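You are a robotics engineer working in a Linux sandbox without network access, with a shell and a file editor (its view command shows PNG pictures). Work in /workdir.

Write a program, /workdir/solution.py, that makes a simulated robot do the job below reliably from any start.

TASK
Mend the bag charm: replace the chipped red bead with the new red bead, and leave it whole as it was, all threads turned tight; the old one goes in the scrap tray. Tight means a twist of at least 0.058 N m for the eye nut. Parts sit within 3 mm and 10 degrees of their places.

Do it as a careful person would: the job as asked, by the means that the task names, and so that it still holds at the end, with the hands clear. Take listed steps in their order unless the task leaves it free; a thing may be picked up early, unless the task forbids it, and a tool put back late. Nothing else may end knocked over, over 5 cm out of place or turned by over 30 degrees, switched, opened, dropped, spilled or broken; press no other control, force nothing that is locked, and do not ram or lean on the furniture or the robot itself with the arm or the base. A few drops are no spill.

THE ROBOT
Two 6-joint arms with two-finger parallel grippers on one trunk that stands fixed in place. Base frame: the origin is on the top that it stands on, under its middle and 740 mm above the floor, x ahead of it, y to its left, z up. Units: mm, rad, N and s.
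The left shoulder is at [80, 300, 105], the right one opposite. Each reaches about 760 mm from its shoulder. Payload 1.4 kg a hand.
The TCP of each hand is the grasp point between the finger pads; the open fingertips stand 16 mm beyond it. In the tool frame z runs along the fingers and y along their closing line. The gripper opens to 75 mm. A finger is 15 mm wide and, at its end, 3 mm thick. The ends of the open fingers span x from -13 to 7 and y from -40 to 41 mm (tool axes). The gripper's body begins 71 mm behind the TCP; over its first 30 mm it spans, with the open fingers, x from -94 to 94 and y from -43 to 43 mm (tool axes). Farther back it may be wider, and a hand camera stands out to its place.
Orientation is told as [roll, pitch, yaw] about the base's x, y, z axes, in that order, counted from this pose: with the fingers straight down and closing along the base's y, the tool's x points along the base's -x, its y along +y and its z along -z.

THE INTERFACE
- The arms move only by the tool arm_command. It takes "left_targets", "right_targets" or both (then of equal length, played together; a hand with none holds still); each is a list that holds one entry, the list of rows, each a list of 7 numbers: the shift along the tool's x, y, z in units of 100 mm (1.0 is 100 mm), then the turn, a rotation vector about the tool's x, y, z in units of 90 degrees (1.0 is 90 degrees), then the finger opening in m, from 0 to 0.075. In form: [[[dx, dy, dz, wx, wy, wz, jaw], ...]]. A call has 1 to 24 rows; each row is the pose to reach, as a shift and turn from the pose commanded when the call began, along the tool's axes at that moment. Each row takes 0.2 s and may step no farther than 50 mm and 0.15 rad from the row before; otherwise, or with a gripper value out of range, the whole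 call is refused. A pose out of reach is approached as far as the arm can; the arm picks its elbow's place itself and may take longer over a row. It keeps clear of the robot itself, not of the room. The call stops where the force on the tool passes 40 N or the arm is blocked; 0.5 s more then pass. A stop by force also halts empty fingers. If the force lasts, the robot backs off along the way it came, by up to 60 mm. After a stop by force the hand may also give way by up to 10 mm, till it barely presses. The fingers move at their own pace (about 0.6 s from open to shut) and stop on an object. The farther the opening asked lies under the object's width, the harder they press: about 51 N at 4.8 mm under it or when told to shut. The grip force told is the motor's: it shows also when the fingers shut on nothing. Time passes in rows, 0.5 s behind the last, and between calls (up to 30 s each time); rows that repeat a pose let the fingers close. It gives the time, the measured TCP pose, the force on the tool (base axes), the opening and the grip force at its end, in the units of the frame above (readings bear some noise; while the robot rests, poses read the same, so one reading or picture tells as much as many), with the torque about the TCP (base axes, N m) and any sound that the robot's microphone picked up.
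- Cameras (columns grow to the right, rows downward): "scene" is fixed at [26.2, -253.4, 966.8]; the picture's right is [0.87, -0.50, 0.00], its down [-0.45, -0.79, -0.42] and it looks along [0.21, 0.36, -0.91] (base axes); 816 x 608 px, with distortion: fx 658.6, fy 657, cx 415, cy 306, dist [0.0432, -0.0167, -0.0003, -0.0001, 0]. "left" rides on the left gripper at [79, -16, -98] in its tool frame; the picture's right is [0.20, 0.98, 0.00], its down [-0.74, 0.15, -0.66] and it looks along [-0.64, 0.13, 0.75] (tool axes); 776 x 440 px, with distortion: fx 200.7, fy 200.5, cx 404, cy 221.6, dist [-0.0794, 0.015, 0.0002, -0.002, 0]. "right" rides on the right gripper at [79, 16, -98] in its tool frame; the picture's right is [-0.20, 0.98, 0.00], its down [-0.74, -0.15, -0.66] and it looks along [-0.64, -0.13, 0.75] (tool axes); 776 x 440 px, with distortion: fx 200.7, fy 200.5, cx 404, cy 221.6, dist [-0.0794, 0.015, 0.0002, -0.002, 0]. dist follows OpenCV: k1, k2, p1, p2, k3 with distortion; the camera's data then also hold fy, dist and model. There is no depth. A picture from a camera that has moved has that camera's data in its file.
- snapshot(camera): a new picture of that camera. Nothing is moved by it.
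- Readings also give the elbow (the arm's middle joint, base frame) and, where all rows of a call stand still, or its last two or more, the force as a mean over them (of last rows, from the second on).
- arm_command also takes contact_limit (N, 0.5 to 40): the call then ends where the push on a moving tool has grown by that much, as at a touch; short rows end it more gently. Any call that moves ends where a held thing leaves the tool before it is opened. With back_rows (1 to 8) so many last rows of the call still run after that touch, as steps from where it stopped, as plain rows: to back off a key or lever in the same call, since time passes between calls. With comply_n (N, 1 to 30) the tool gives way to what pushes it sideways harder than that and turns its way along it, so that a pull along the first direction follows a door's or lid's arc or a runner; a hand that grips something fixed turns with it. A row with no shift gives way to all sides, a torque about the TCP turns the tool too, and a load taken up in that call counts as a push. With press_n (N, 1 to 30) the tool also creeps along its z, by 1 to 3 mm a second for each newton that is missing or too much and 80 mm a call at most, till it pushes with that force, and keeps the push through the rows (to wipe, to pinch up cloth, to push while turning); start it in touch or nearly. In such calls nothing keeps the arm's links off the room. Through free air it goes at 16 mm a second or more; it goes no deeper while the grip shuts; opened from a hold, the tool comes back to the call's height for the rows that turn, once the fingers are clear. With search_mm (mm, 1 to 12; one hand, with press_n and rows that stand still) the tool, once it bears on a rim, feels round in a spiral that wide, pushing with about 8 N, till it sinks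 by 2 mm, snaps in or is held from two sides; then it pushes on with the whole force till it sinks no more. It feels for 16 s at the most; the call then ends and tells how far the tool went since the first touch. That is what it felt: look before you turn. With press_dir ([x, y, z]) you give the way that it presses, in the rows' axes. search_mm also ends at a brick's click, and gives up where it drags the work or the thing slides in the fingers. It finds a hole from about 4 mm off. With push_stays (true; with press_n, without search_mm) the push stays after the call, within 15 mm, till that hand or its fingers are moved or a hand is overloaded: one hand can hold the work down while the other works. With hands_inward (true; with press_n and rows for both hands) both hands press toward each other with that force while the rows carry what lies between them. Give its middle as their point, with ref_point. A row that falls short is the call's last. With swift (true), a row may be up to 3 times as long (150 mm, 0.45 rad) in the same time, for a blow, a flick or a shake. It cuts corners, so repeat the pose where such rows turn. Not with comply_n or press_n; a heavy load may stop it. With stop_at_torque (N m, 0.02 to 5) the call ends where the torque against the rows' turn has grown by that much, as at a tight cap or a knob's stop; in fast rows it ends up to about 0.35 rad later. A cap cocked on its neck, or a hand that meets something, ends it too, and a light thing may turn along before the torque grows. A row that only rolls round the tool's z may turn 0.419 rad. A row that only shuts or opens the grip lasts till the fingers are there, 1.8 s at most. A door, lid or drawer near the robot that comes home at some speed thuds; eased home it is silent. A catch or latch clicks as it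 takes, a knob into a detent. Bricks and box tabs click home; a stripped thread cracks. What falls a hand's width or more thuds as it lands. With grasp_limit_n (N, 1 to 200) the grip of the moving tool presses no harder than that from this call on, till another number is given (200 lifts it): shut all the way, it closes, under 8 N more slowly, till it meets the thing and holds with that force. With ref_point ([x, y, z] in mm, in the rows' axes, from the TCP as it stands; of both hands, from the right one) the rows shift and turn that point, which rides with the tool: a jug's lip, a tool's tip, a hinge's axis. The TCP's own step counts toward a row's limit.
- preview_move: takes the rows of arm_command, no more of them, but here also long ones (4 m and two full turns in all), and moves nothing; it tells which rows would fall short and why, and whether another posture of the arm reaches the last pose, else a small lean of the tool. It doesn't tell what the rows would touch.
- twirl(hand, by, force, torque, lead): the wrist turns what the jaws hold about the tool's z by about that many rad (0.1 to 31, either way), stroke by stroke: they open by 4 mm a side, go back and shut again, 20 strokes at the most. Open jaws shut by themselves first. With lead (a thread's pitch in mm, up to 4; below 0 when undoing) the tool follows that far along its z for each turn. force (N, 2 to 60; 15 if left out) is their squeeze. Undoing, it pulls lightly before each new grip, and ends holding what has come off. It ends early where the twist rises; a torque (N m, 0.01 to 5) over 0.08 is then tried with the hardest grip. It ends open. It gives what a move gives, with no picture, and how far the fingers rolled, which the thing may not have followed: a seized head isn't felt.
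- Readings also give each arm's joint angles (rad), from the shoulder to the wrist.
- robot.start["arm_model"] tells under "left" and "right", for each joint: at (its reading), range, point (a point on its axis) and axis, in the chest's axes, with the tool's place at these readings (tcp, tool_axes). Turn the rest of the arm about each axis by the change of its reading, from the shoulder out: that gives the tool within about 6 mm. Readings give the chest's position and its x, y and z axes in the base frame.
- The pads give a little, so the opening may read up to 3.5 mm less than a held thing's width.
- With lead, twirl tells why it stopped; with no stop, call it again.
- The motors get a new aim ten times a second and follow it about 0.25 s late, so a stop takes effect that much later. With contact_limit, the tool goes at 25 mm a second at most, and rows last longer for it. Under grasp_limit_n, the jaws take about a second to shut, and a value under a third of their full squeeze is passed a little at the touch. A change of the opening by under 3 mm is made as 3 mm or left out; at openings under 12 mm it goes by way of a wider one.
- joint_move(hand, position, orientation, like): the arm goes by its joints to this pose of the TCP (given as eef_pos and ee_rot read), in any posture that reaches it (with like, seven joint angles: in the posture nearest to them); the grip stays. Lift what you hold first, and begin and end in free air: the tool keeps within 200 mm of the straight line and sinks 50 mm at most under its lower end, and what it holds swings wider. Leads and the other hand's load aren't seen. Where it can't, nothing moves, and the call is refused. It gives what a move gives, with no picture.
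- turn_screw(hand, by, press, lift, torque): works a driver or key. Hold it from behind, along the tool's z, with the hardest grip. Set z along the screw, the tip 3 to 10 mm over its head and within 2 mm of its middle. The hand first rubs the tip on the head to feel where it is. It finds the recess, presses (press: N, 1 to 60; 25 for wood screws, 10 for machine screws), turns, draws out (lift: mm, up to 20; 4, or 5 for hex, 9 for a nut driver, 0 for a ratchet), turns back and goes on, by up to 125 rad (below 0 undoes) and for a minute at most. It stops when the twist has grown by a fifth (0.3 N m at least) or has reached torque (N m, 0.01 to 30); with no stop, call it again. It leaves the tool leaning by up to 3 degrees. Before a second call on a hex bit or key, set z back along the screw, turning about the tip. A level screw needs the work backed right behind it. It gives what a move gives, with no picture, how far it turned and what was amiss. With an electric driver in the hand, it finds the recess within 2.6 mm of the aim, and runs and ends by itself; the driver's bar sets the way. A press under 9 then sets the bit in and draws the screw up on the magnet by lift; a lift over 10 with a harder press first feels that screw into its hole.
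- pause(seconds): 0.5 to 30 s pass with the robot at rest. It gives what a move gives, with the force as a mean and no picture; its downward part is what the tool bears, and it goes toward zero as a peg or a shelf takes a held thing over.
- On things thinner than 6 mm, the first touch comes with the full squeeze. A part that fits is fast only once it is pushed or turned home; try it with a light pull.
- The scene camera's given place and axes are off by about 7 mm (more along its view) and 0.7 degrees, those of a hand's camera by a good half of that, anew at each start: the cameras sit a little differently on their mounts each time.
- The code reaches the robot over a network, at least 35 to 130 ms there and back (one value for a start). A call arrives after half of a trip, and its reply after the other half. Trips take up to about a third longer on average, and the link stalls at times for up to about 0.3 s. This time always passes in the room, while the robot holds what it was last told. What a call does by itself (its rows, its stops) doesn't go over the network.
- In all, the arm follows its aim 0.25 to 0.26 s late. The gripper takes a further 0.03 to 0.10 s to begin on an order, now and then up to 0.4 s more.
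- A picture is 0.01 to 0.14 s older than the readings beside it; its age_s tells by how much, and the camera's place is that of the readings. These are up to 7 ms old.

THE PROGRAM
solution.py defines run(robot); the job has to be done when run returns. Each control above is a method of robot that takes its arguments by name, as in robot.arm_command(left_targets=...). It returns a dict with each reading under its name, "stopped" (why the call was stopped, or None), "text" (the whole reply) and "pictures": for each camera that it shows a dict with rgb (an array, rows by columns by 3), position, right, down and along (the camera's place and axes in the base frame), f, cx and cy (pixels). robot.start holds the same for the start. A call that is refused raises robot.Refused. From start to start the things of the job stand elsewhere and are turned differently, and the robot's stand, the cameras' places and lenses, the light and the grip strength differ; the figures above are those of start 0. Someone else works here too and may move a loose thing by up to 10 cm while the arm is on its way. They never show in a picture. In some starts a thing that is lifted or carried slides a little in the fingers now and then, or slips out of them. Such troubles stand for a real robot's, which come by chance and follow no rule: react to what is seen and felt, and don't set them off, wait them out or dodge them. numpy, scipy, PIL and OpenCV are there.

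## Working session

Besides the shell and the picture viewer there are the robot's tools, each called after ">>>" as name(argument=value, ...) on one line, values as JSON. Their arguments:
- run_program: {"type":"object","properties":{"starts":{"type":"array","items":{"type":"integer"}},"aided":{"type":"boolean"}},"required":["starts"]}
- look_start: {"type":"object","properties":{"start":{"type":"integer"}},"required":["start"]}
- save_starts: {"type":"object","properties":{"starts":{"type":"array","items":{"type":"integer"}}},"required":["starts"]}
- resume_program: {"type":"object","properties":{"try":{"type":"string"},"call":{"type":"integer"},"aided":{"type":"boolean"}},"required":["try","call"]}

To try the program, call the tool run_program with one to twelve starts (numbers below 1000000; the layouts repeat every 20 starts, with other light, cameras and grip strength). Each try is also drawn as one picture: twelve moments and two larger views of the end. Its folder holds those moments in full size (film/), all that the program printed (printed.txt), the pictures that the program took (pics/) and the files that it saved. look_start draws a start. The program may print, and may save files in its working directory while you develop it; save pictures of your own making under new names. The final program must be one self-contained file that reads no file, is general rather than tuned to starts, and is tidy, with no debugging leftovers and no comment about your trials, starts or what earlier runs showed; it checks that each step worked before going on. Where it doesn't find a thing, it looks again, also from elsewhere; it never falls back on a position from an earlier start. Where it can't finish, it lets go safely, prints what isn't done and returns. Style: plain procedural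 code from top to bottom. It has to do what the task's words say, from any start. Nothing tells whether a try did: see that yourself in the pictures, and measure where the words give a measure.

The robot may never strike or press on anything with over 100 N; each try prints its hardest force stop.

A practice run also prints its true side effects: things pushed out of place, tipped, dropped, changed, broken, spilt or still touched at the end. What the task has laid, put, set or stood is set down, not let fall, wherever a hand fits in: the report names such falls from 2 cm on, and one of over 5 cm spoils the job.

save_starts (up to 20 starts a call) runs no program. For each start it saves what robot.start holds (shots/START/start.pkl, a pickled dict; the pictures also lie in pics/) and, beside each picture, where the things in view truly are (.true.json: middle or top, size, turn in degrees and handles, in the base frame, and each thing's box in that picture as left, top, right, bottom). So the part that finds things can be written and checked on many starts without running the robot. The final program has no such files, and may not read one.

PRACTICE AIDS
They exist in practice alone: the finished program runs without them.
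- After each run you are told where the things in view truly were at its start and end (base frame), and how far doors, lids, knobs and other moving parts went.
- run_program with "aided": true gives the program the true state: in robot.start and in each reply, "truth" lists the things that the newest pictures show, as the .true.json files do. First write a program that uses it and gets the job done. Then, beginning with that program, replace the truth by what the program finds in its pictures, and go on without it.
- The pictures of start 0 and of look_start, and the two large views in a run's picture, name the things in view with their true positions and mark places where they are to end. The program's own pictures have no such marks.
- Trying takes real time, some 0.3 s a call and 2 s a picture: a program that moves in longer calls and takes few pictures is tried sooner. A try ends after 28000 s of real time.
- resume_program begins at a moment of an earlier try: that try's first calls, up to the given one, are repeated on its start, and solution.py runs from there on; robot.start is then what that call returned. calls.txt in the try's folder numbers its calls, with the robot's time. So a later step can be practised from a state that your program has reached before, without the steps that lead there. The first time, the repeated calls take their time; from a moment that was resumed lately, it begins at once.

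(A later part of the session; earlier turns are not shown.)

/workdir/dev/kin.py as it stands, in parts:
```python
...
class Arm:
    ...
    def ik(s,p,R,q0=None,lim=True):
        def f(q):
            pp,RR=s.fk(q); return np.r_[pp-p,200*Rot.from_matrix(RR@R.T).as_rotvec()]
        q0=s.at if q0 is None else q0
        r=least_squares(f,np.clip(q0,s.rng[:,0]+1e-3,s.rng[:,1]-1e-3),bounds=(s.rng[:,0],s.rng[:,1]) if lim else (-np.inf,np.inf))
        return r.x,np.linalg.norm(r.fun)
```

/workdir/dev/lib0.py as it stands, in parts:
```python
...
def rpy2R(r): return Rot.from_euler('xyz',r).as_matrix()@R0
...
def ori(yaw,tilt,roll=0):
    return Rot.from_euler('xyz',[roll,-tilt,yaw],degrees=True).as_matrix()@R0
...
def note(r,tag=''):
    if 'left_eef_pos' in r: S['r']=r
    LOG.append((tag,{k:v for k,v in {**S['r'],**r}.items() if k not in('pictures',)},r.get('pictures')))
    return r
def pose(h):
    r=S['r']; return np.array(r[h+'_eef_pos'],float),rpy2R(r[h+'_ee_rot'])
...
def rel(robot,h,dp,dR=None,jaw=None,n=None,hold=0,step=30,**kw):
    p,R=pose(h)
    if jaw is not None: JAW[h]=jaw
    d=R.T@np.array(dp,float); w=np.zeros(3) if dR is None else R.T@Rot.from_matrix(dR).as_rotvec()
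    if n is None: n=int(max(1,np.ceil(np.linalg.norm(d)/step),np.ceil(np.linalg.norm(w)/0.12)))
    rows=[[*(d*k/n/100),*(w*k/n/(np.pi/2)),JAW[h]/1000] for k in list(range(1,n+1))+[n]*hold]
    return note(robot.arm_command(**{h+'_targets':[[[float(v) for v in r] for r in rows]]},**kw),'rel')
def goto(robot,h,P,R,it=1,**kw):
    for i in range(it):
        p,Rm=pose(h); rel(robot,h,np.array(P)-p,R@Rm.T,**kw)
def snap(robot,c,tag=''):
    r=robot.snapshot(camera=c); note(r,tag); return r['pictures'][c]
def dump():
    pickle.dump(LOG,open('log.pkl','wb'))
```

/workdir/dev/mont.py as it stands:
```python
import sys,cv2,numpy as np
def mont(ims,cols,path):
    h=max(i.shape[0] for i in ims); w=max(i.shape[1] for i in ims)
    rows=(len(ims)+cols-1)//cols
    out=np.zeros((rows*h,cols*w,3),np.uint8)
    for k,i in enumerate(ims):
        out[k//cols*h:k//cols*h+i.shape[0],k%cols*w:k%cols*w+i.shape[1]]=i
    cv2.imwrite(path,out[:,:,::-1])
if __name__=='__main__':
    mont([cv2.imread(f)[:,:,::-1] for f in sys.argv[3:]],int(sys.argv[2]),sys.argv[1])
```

View /tmp/a.png

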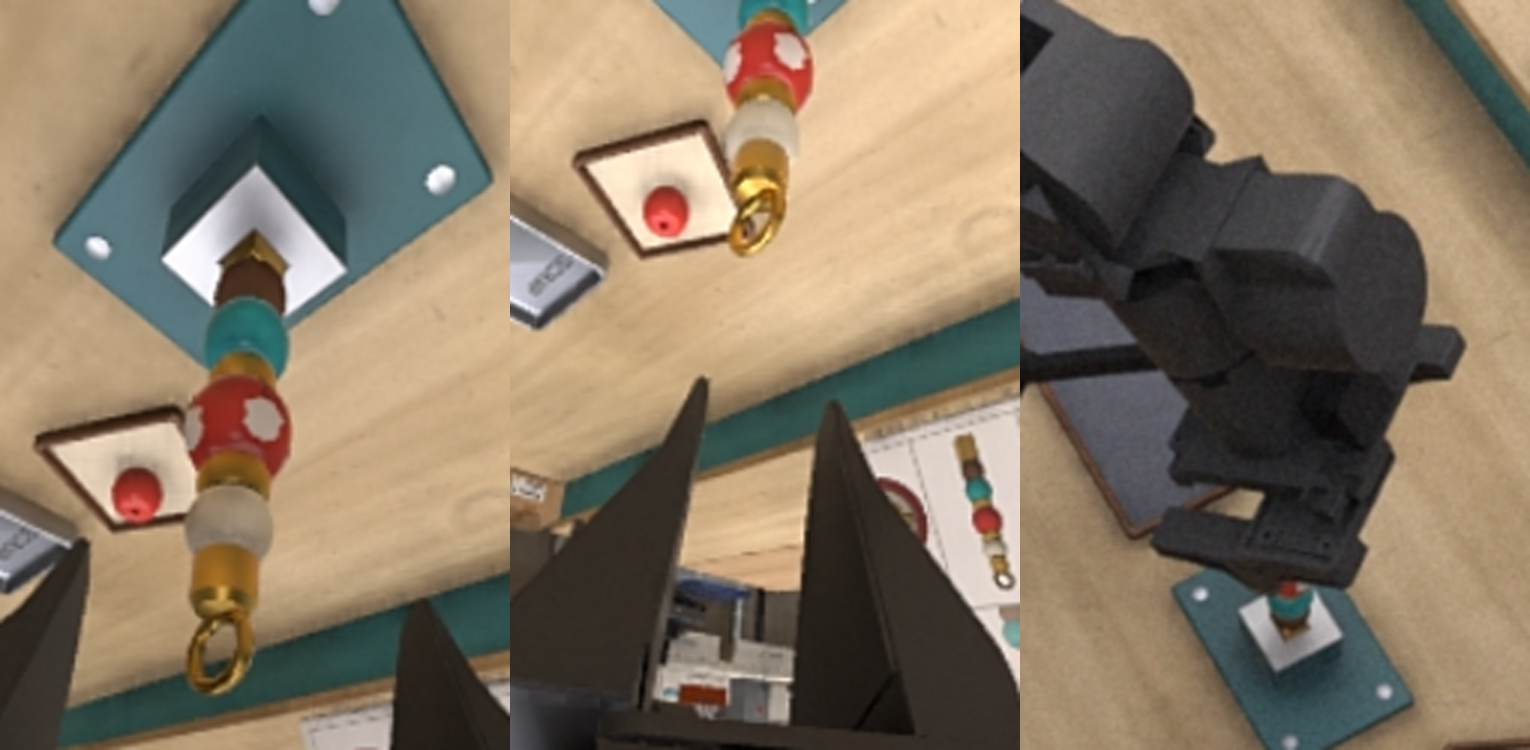

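View /workdir/runs/003_start0/film.png

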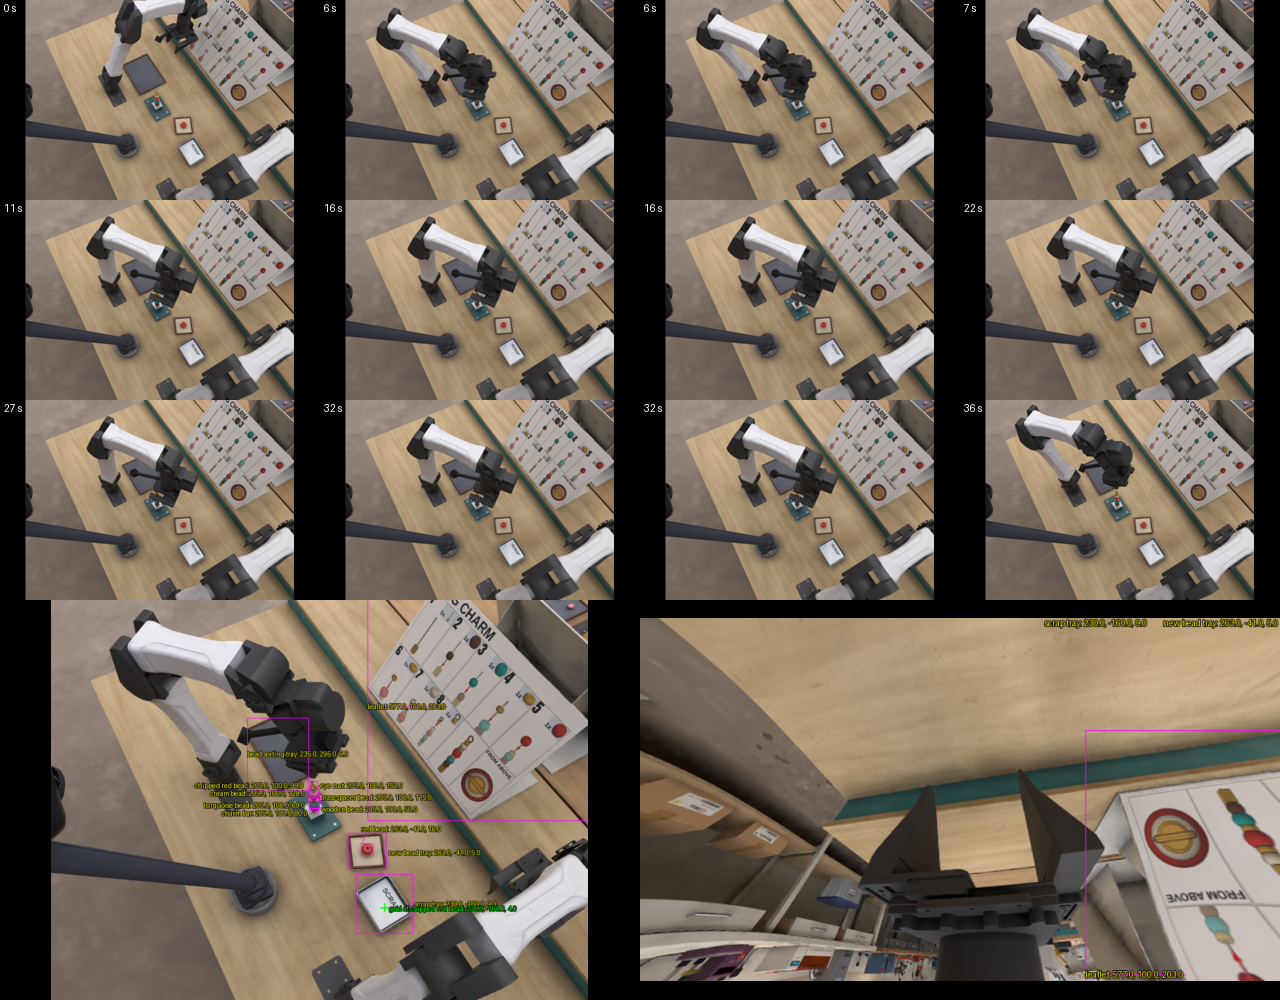

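```bash
cd /workdir/dev; cat > vis0.py <<'E'
import numpy as np, cv2, pickle, json
from mont import mont
np.set_printoptions(precision=2,suppress=True,linewidth=200)
def camR(c): return np.array([c['right'],c['down'],c['along']],float).T
def proj_c(c,X):
    X=np.asarray(X,float); x=X[...,0]/X[...,2]; y=X[...,1]/X[...,2]
    k1,k2,p1,p2,k3=c['dist']; r2=x*x+y*y; g=1+r2*(k1+r2*(k2+r2*k3))
    return np.stack([c['f']*(x*g+2*p1*x*y+p2*(r2+2*x*x))+c['cx'],c['fy']*(y*g+p1*(r2+2*y*y)+2*p2*x*y)+c['cy']],-1)
def proj(c,P): return proj_c(c,(np.asarray(P,float)-c['position'])@camR(c))
def rectify(c,centre,z,half,res):
    g=np.arange(-half,half+1e-6,res)
    X,Y=np.meshgrid(g,-g)
    uv=proj(c,np.stack([X+centre[0],Y+centre[1],X*0+z],-1)).astype(np.float32)
    return cv2.remap(c['rgb'],uv[...,0],uv[...,1],cv2.INTER_CUBIC)
def start(s): return pickle.load(open(f'/workdir/shots/{s}/start.pkl','rb'))
def truth(s):
    return {x['name']:x for x in json.load(open(f'/workdir/shots/{s}/pics/000_scene.true.json'))['things']}
E
python3 -c "
from vis0 import *
ims=[]
for s in [1,2,13,15,16,19]:
    c=start(s)['pictures']['scene']; T=truth(s); im=rectify(c,T['eye nut']['centre'],6,80,1/3)
    im=im.copy()
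    for k in range(0,481,30): im[k,::3]=0; im[::3,k]=0
    ims.append(im)
mont(ims,3,'/tmp/a.png')
"

```

```text
(no output)
```

View /tmp/a.png

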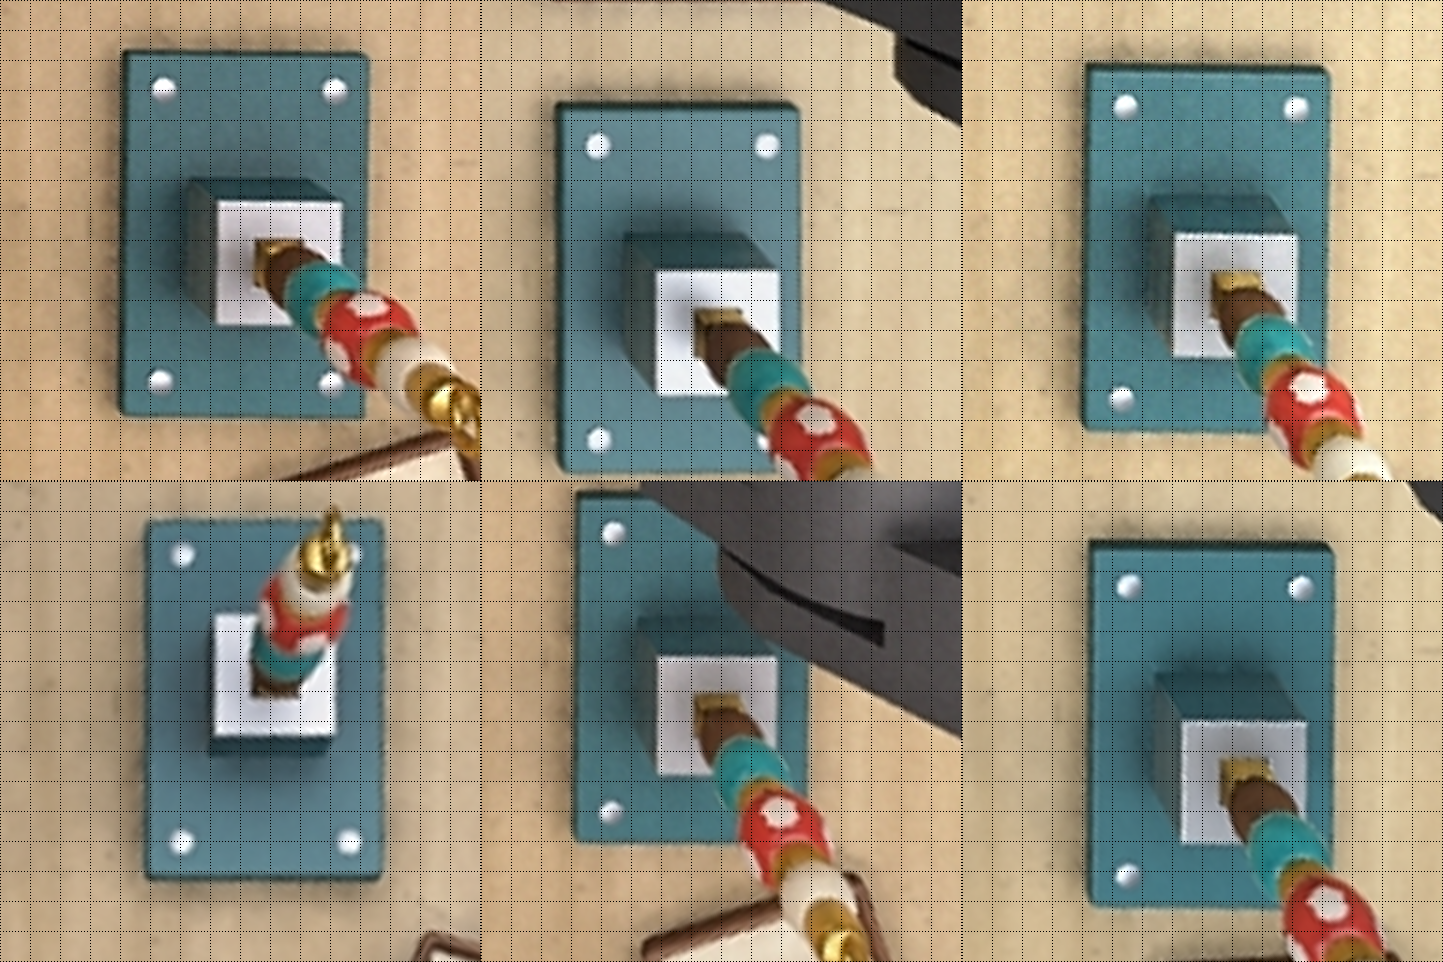

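```bash
cd /workdir/dev; sed -e '/^import\|^from\|^R0\|^def rpy2R\|^def R2rpy/d' kin.py > kin_part.py; cat > e2.py <<'E'
from scipy.optimize import least_squares
HULL=np.array([[x,y,z] for x,y,z in [(0,40,16),(0,-40,16),(0,0,16),(0,50,-25),(0,-50,-25),(0,0,-25),(10,75,-70),(10,-75,-70),(-70,75,-80),(-70,-75,-80),(0,0,-70),(-45,0,-80),(-45,0,-140),(80,16,-100),(80,-16,-100),(40,0,-115),(0,0,-130)]],float)
def travel(robot,h,P,R):
    p,Rm=pose(h)
    zs=225
    if np.linalg.norm(p[:2]-P[:2])>1:
        if p[2]<zs: goto(robot,h,[p[0],p[1],zs],Rm,step=45)
        goto(robot,h,[P[0],P[1],max(zs,P[2])],R,step=45)
    goto(robot,h,P,R,step=45)
def run(robot):
    note(robot.start,'start')
    T={x['name']:x for x in robot.start['truth']}
    c=np.array(T['eye nut']['centre'])*[1,1,0]
    rng=np.random.default_rng(int(c[0]+c[1]))
    for h in ['left','right']:
        A=Arm(robot.start,h); b=A.pt[0][:2]; sg=1 if h=='left' else -1
        rel(robot,h,[-60,0,100],ori(0,30)@pose(h)[1].T)
        n=0
        while n<22:
            if n<10: P=c+[rng.uniform(-60,60),rng.uniform(-60,60),rng.uniform(195,230)]
            else: P=np.array([rng.uniform(200,350),c[1]+sg*rng.uniform(60,260),rng.uniform(50,160)])
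            az=np.degrees(np.arctan2(P[1]-b[1],P[0]-b[0]))
            R=ori(az+rng.uniform(-65,65),rng.uniform(15,40),rng.uniform(-5,5))
            H=P+HULL@R.T
            if np.any((np.linalg.norm(H[:,:2]-c[:2],axis=1)<55)&(H[:,2]<178)): continue
            if np.any(H[:,0]>c[0]+200) or np.any(np.linalg.norm(H[:,:2]-b,axis=1)<100): continue
            if A.ik(P,R)[1]>0.1 or A.ik(np.array([P[0],P[1],max(P[2],225)]),R)[1]>0.1: continue
            cp=robot.start['pictures'][h]; p0=np.array(robot.start[h+'_eef_pos']); Rs=rpy2R(robot.start[h+'_ee_rot'])
            Rc=R@Rs.T@np.array([cp['right'],cp['down'],cp['along']]).T; pc=P+R@Rs.T@(cp['position']-p0)
            X=(c-pc)@Rc
            if X[2]<50 or abs(X[0]/X[2])>1.3 or not -0.85<X[1]/X[2]<0.1: continue
            travel(robot,h,P,R); snap(robot,h,'cal'); n+=1
            if n%3==0:
                rel(robot,h,rng.normal(size=3)*3); snap(robot,h,'cal')
        travel(robot,h,np.array([330,sg*300,225]),ori(0,30))
    # fingers from the side
    goto(robot,'left',[300,150,260],ori(-90+60,50),it=2)
    rel(robot,'left',[0,0,0],jaw=20)
    goto(robot,'right',[300,-100,280],ori(70,50),it=1)
    goto(robot,'right',[230,110,300],ori(75,50),it=2)
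    snap(robot,'right','side'); snap(robot,'left','side')
    dump()
E
cat lib0.py kin_part.py e2.py > ../solution.py
python3 - <<'E'
from kin import *
from lib0 import ori
# clearance check for the last pose
for P,R in [([300,150,260],ori(-30,50)),([230,110,300],ori(75,50))]:
    for v in [(0,0,16),(0,40,16),(0,-40,16),(0,75,-70),(0,-75,-70),(79,16,-98),(-45,0,-140)]:
        print(v,(P+R@v).round())
E
```

```text
(0, 0, 16) [311. 144. 250.]
(0, 40, 16) [331. 179. 250.]
(0, -40, 16) [291. 109. 250.]
(0, 75, -70) [291. 242. 305.]
(0, -75, -70) [216. 112. 305.]
(79, 16, -98) [199. 227. 262.]
(-45, 0, -140) [232. 189. 384.]
(0, 0, 16) [233. 122. 290.]
(0, 40, 16) [195. 132. 290.]
(0, -40, 16) [272. 111. 290.]
(0, 75, -70) [144.  78. 345.]
(0, -75, -70) [289.  39. 345.]
(79, 16, -98) [182.  -7. 302.]
(-45, 0, -140) [210.  34. 424.]
```

```bash
cd /workdir/dev; python3 - <<'E'
s=open('e2.py').read()
i=s.index("    goto(robot,'left',[300,150,260]"); j=s.index("    snap(robot,'right','side')")
s=s[:i]+"""    goto(robot,'left',[380,100,240],ori(-20,60),it=2,jaw=10)
    goto(robot,'right',[330,-100,280],ori(60,50),it=1,jaw=10)
    goto(robot,'right',[420,70,290],ori(60,50),it=2)
"""+s[j:]
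open('e2.py','w').write(s)
E
cat lib0.py kin_part.py e2.py > ../solution.py
```

```text
(no output)
```

>>> run_program(starts=[0,9], aided=true)

```text
start 0: the program ran to its end; ended at 192 s after 213 calls; force stops 0; side effects: none; picture: runs/004_start0/film.png
truly, at the start (base frame, mm): wooden bead middle [205.0, 100.0, 50.0], turned -90.0 degrees; turquoise bead middle [205.0, 100.0, 69.0], turned -90.0 degrees; red bead middle [263.0, -41.0, 16.0], turned -116.0 degrees; brass spacer bead middle [205.0, 100.0, 115.0], turned -90.0 degrees; cream bead middle [205.0, 100.0, 128.0], turned -90.0 degrees; eye nut middle [205.0, 100.0, 152.0], turned -90.0 degrees; chipped red bead middle [205.0, 100.0, 99.0], turned -90.0 degrees; charm scrap top [230.0, -160.0, 4.0], turned -90.0 degrees; bead sorting tray middle [235.0, 295.0, 5.0], turned -90.0 degrees; scrap tray middle [230.0, -160.0, 9.0], turned -90.0 degrees; leaflet middle [577.0, 100.0, 203.0], turned -90.0 degrees; charm bar middle [205.0, 100.0, 80.0], turned -90.0 degrees; new bead tray middle [263.0, -41.0, 5.0], turned -116.0 degrees
truly, at the end (base frame, mm): wooden bead middle [205.0, 100.0, 50.0], turned -90.0 degrees; turquoise bead middle [205.0, 100.0, 69.0], turned -90.0 degrees; red bead middle [263.0, -41.0, 16.0], turned -116.0 degrees; brass spacer bead middle [205.0, 100.0, 115.0], turned -90.0 degrees; cream bead middle [205.0, 100.0, 128.0], turned -90.0 degrees; eye nut middle [205.0, 100.0, 152.0], turned -90.0 degrees; chipped red bead middle [205.0, 100.0, 99.0], turned -90.0 degrees; leaflet middle [577.0, 100.0, 203.0], turned -90.0 degrees; charm bar middle [205.0, 100.0, 80.0], turned -90.0 degrees; new bead tray middle [263.0, -41.0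, 5.0], turned -116.0 degrees; bead sorting tray middle [235.0, 295.0, 5.0], turned -90.0 degrees; scrap tray middle [230.0, -160.0, 9.0], turned -90.0 degrees; leaflet middle [808.0, 100.0, 203.0], turned 90.0 degrees

start 9: the program ran to its end; ended at 195 s after 219 calls; force stops 0; side effects: none; picture: runs/004_start9/film.png
truly, at the start (base frame, mm): wooden bead middle [255.0, 0.0, 50.0], turned -90.0 degrees; turquoise bead middle [255.0, 0.0, 69.0], turned -90.0 degrees; brass spacer bead middle [255.0, 0.0, 83.0], turned -90.0 degrees; red bead middle [335.0, -138.0, 16.0], turned -97.0 degrees; brass spacer bead middle [255.0, 0.0, 115.0], turned -90.0 degrees; cream bead middle [255.0, 0.0, 128.0], turned -90.0 degrees; eye nut middle [255.0, 0.0, 152.0], turned -90.0 degrees; chipped red bead middle [255.0, 0.0, 99.0], turned -90.0 degrees; charm scrap top [280.0, -260.0, 4.0], turned -90.0 degrees; scrap tray middle [280.0, -260.0, 9.0], turned -90.0 degrees; bead sorting tray middle [285.0, 195.0, 5.0], turned -90.0 degrees; new bead tray middle [335.0, -138.0, 5.0], turned -97.0 degrees; charm bar middle [255.0, 0.0, 80.0], turned -90.0 degrees; leaflet middle [627.0, 0.0, 203.0], turned -90.0 degrees
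truly, at the end (base frame, mm): wooden bead middle [255.0, 0.0, 50.0], turned -90.0 degrees; turquoise bead middle [255.0, 0.0, 69.0], turned -90.0 degrees; charm scrap top [280.0, -260.0, 4.0], turned -90.0 degrees; leaflet middle [627.0, 0.0, 203.0], turned -90.0 degrees; bead sorting tray middle [285.0, 195.0, 5.0], turned -90.0 degrees; scrap tray middle [280.0, -260.0, 9.0], turned -90.0 degrees
```

```bash
cd /workdir/dev; cat >> vis0.py <<'E'
def load(run):
    L=pickle.load(open(f'/workdir/runs/{run}/log.pkl','rb'))
    return [(tag,r,n,p) for tag,r,pics in L if pics for n,p in pics.items()]
def zoom(a,k): return cv2.resize(np.ascontiguousarray(a),None,fx=k,fy=k,interpolation=cv2.INTER_CUBIC)
def crop(c,P,half,k,flip=False):
    u=proj(c,P) if len(P)==3 else P
    im=cv2.getRectSubPix(c['rgb'],(2*half[0],2*half[1]),(float(u[0]),float(u[1])))
    return zoom(im[::-1,::-1] if flip else im,k)
E
python3 -c "
from vis0 import *
ims=[]
for run in ['004_start0','004_start9']:
    D=load(run)
    side=[d for d in D if d[0]=='side']
    ims+= [crop(side[0][3],side[0][1]['left_eef_pos'],(95,70),4,True),crop(side[1][3],side[1][1]['right_eef_pos'],(95,70),4,True)]
mont(ims,2,'/tmp/a.png')
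D=[d for d in load('004_start9') if d[0]=='cal']
ims=[]
for d in D[::3]:
    im=d[3]['rgb'].copy()
    for P in [(255+x,y,6) for x in (-28,28) for y in (-48,48)]+[(255,0,168)]:
        cv2.circle(im,tuple(int(v) for v in proj(d[3],P)),4,(255,0,255),-1)
    ims.append(cv2.resize(im,None,fx=.5,fy=.5,interpolation=cv2.INTER_AREA))
mont(ims,4,'/tmp/b.png')
"

```

```text
(no output)
```

View /tmp/a.png

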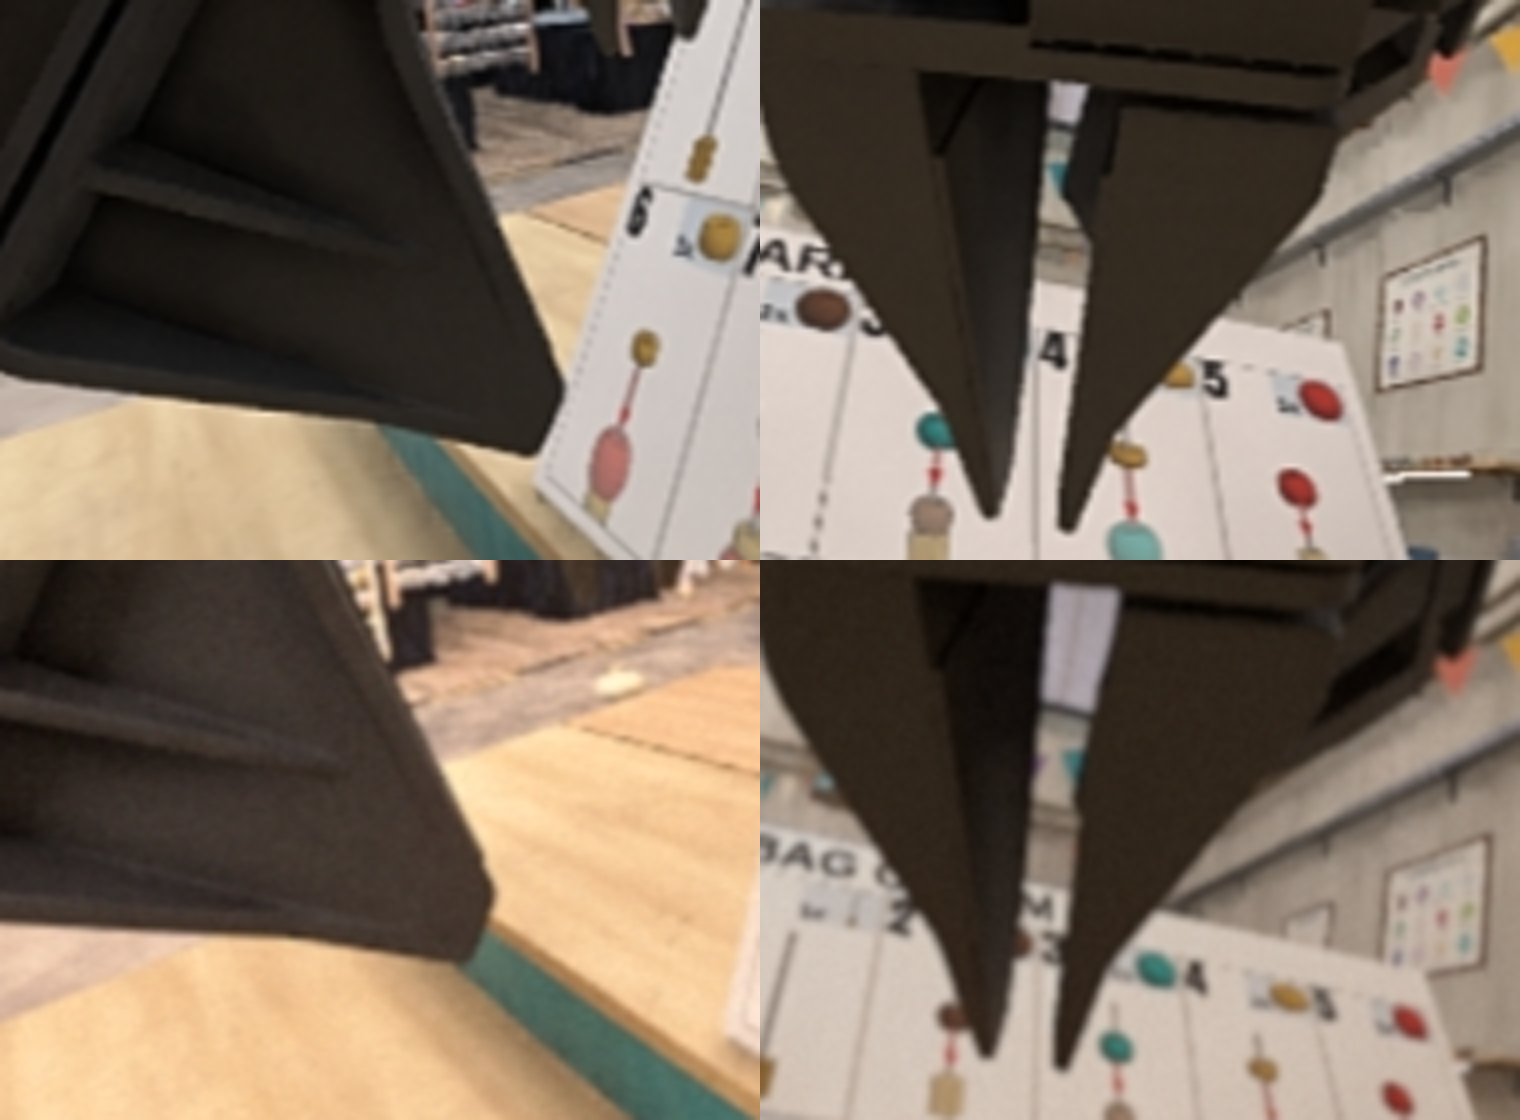

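View /tmp/b.png

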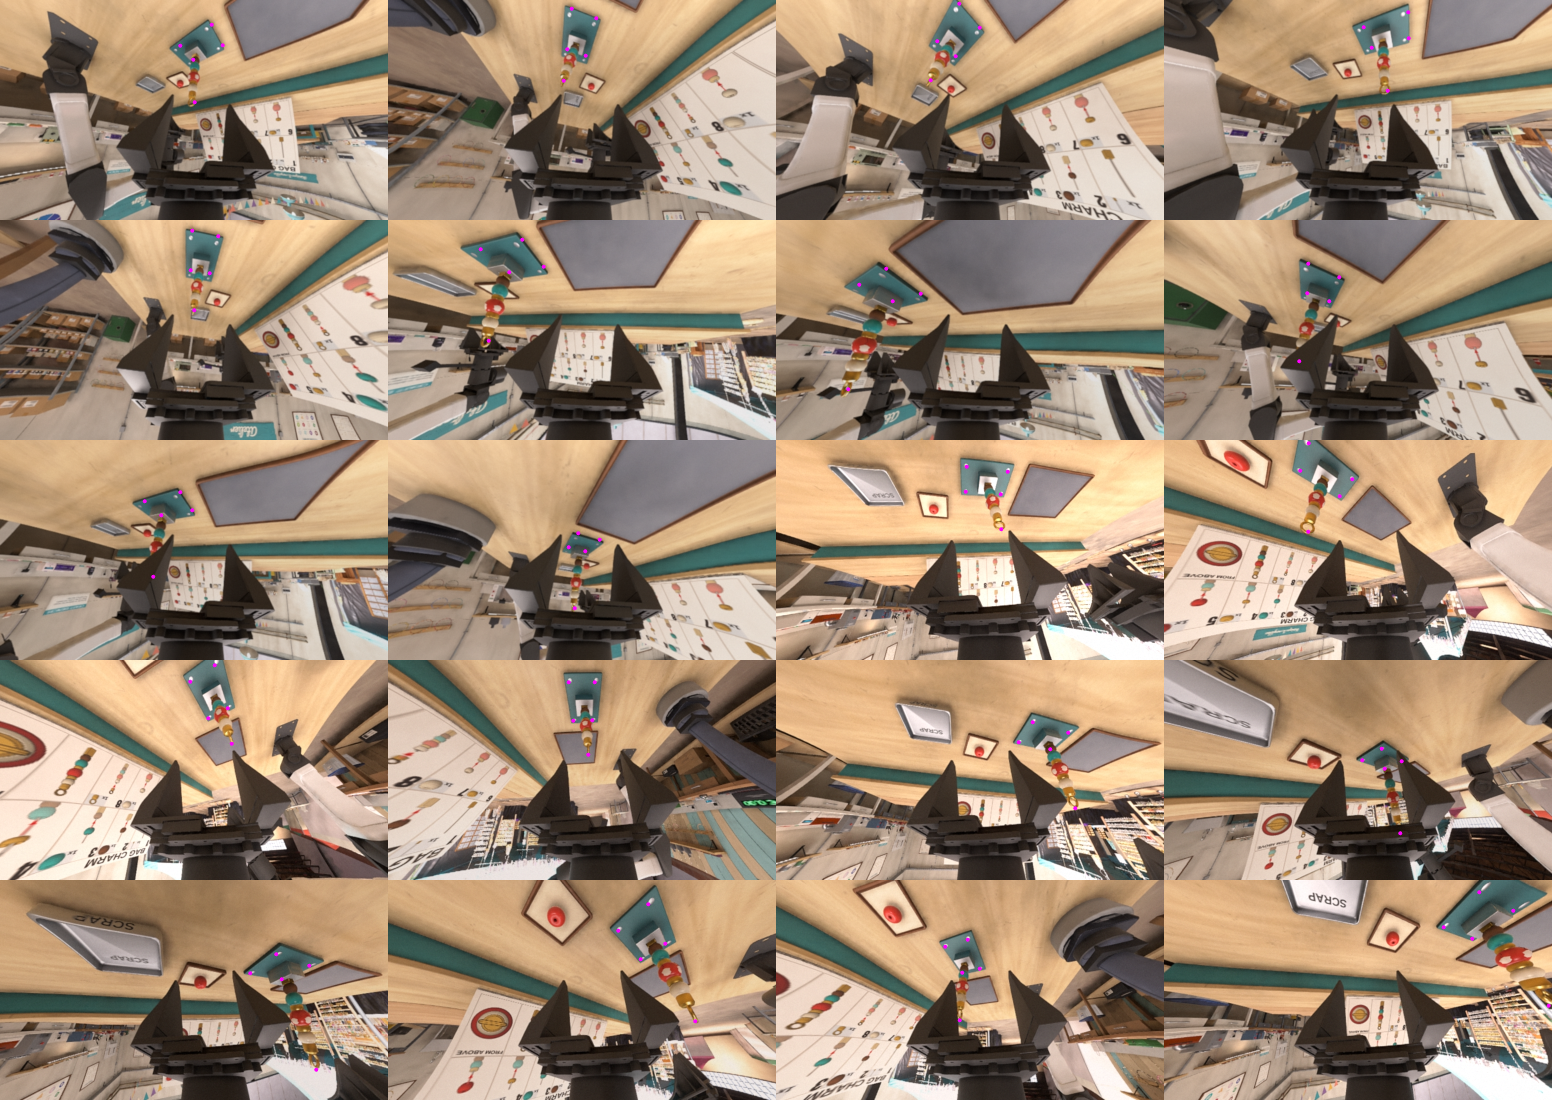

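```bash
cd /workdir/dev; python3 -c "
from vis0 import *
ims=[]
for s in range(20):
    st=start(s); o=[]
    for h in ['left','right']:
        c=st['pictures'][h]; im=c['rgb'].astype(float)
        m=np.median(im[90:150,250:550].reshape(-1,3),0)
        f=im[385:435,340:430] if h=='left' else im[385:435,380:470]
        g=im[90:130,300:500,1]; noise=np.std(g-cv2.GaussianBlur(g,(0,0),2))
        o.append('%s wood %s r/g %.2f b/g %.2f dark %s noise %.1f f %.1f c %.0f %.0f k %.3f'%(h[0],m.astype(int),m[0]/m[1],m[2]/m[1],np.median(f.reshape(-1,3),0).astype(int),noise,c['f'],c['cx'],c['cy'],c['dist'][0]))
    print(s,' | '.join(o))
"; python3 -c "
from vis0 import *
from kin import *
for s in [0,1,2,3,9]:
  st=start(s)
  for h in ['left','right']:
    c=st['pictures'][h]; R=rpy2R(st[h+'_ee_rot']); print(s,h,R.T@(c['position']-st[h+'_eef_pos']),(R.T@camR(c)).T.ravel().round(3), st['chest position'], st['arm_model'][h]['point'][0])
"
```

```text
0 l wood [184 156 120] r/g 1.18 b/g 0.77 dark [38 36 35] noise 1.4 f 200.7 c 404 222 k -0.079 | r wood [183 161 129] r/g 1.14 b/g 0.80 dark [38 36 36] noise 1.5 f 200.7 c 404 222 k -0.079
1 l wood [179 150 114] r/g 1.19 b/g 0.76 dark [42 39 37] noise 5.5 f 200.7 c 404 222 k -0.079 | r wood [241 199 155] r/g 1.21 b/g 0.78 dark [55 49 46] noise 1.6 f 200.7 c 404 222 k -0.079
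2 l wood [194 164 127] r/g 1.18 b/g 0.77 dark [36 33 30] noise 5.4 f 200.7 c 404 222 k -0.079 | r wood [230 199 157] r/g 1.16 b/g 0.79 dark [45 42 39] noise 1.6 f 200.7 c 404 222 k -0.079
3 l wood [169 142 102] r/g 1.19 b/g 0.72 dark [43 39 36] noise 4.7 f 200.7 c 404 222 k -0.079 | r wood [182 152 116] r/g 1.20 b/g 0.76 dark [39 35 34] noise 1.4 f 200.7 c 404 222 k -0.079
4 l wood [205 170 128] r/g 1.21 b/g 0.75 dark [46 42 40] noise 5.6 f 200.7 c 404 222 k -0.079 | r wood [219 176 133] r/g 1.24 b/g 0.76 dark [46 41 39] noise 2.6 f 200.7 c 404 222 k -0.079
5 l wood [162 130  91] r/g 1.25 b/g 0.70 dark [52 46 40] noise 3.3 f 200.7 c 404 222 k -0.079 | r wood [208 172 123] r/g 1.21 b/g 0.72 dark [40 36 32] noise 1.7 f 200.7 c 404 222 k -0.079
6 l wood [188 162 120] r/g 1.16 b/g 0.74 dark [34 33 32] noise 1.3 f 200.7 c 404 222 k -0.079 | r wood [162 138 112] r/g 1.17 b/g 0.81 dark [31 29 30] noise 1.2 f 200.7 c 404 222 k -0.079
7 l wood [185 151 110] r/g 1.23 b/g 0.73 dark [54 48 43] noise 5.1 f 200.7 c 404 222 k -0.079 | r wood [208 166 121] r/g 1.25 b/g 0.73 dark [61 52 45] noise 1.4 f 200.7 c 404 222 k -0.079
8 l wood [153 128  96] r/g 1.20 b/g 0.75 dark [35 32 31] noise 4.2 f 200.7 c 404 222 k -0.079 | r wood [184 152 113] r/g 1.21 b/g 0.74 dark [43 39 37] noise 1.8 f 200.7 c 404 222 k -0.079
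9 l wood [193 158 117] r/g 1.22 b/g 0.74 dark [47 43 41] noise 3.2 f 200.7 c 404 222 k -0.079 | r wood [206 164 121] r/g 1.26 b/g 0.74 dark [53 45 42] noise 1.8 f 200.7 c 404 222 k -0.079
10 l wood [157 127  94] r/g 1.24 b/g 0.74 dark [40 35 33] noise 4.3 f 200.7 c 404 222 k -0.079 | r wood [179 150 116] r/g 1.19 b/g 0.77 dark [37 33 32] noise 2.2 f 200.7 c 404 222 k -0.079
11 l wood [143 122  96] r/g 1.17 b/g 0.79 dark [37 37 41] noise 4.6 f 200.7 c 404 222 k -0.079 | r wood [163 137 105] r/g 1.19 b/g 0.77 dark [41 39 41] noise 2.4 f 200.7 c 404 222 k -0.079
12 l wood [151 127  93] r/g 1.19 b/g 0.73 dark [36 33 31] noise 2.9 f 200.7 c 404 222 k -0.079 | r wood [167 142 106] r/g 1.18 b/g 0.75 dark [38 35 34] noise 1.2 f 200.7 c 404 222 k -0.079
13 l wood [226 197 153] r/g 1.15 b/g 0.78 dark [48 45 41] noise 5.4 f 200.7 c 404 222 k -0.079 | r wood [230 194 148] r/g 1.19 b/g 0.76 dark [46 41 37] noise 1.8 f 200.7 c 404 222 k -0.079
14 l wood [153 125  85] r/g 1.22 b/g 0.68 dark [33 29 26] noise 1.3 f 200.7 c 404 222 k -0.079 | r wood [182 157 119] r/g 1.16 b/g 0.76 dark [41 38 36] noise 1.3 f 200.7 c 404 222 k -0.079
15 l wood [182 154 126] r/g 1.18 b/g 0.82 dark [35 31 30] noise 6.2 f 200.7 c 404 222 k -0.079 | r wood [234 212 175] r/g 1.10 b/g 0.83 dark [45 44 43] noise 2.6 f 200.7 c 404 222 k -0.079
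16 l wood [187 157 121] r/g 1.19 b/g 0.77 dark [41 37 35] noise 5.4 f 200.7 c 404 222 k -0.079 | r wood [218 182 143] r/g 1.20 b/g 0.79 dark [51 46 43] noise 2.5 f 200.7 c 404 222 k -0.079
17 l wood [146 124  99] r/g 1.18 b/g 0.80 dark [33 32 32] noise 2.9 f 200.7 c 404 222 k -0.079 | r wood [224 190 154] r/g 1.18 b/g 0.81 dark [58 54 55] noise 1.5 f 200.7 c 404 222 k -0.079
18 l wood [186 149 106] r/g 1.25 b/g 0.71 dark [46 39 34] noise 6.7 f 200.7 c 404 222 k -0.079 | r wood [190 154 112] r/g 1.23 b/g 0.73 dark [36 30 27] noise 1.7 f 200.7 c 404 222 k -0.079
19 l wood [189 168 133] r/g 1.12 b/g 0.79 dark [39 39 38] noise 4.7 f 200.7 c 404 222 k -0.079 | r wood [226 196 155] r/g 1.15 b/g 0.79 dark [53 49 47] noise 1.5 f 200.7 c 404 222 k -0.079
0 left [ 79.39 -17.6  -98.56] [ 0.2   0.98  0.   -0.74  0.15 -0.66 -0.64  0.13  0.75] [-0.1, -0.1, 105.0] [60.0, 300.0, -40.9]
0 right [ 77.83  17.44 -98.89] [-0.2   0.98 -0.   -0.74 -0.15 -0.66 -0.65 -0.13  0.75] [-0.1, -0.1, 105.0] [60.0, -300.0, -40.9]
1 left [ 78.18 -15.29 -98.29] [ 0.2   0.98 -0.   -0.74  0.15 -0.66 -0.64  0.13  0.76] [-0.2, 0.0, 105.0] [60.0, 300.0, -40.9]
1 right [ 78.99  15.59 -98.56] [-0.2   0.98 -0.   -0.74 -0.15 -0.66 -0.64 -0.13  0.75] [-0.2, 0.0, 105.0] [60.0, -300.0, -40.9]
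2 left [ 78.55 -15.34 -97.95] [ 0.2   0.98 -0.   -0.74  0.15 -0.66 -0.64  0.13  0.76] [0.1, 0.1, 105.2] [60.0, 300.0, -40.9]
2 right [ 77.25  15.38 -96.95] [-0.2   0.98 -0.   -0.74 -0.15 -0.66 -0.64 -0.13  0.75] [0.1, 0.1, 105.2] [60.0, -300.0, -40.9]
3 left [ 77.78 -16.19 -98.02] [ 0.2   0.98  0.   -0.74  0.15 -0.66 -0.64  0.13  0.75] [-0.2, -0.0, 105.0] [60.0, 300.0, -40.9]
3 right [ 79.87  16.14 -98.43] [-0.2   0.98  0.   -0.74 -0.15 -0.66 -0.64 -0.13  0.75] [-0.2, -0.0, 105.0] [60.0, -300.0, -40.9]
9 left [ 79.99 -16.4  -98.6 ] [ 0.2   0.98  0.   -0.74  0.15 -0.66 -0.64  0.13  0.76] [-0.1, -0.1, 105.0] [60.0, 300.0, -40.9]
9 right [ 77.3   16.49 -98.85] [-0.2   0.98  0.   -0.74 -0.15 -0.66 -0.64 -0.14  0.75] [-0.1, -0.1, 105.0] [60.0, -300.0, -40.9]
```

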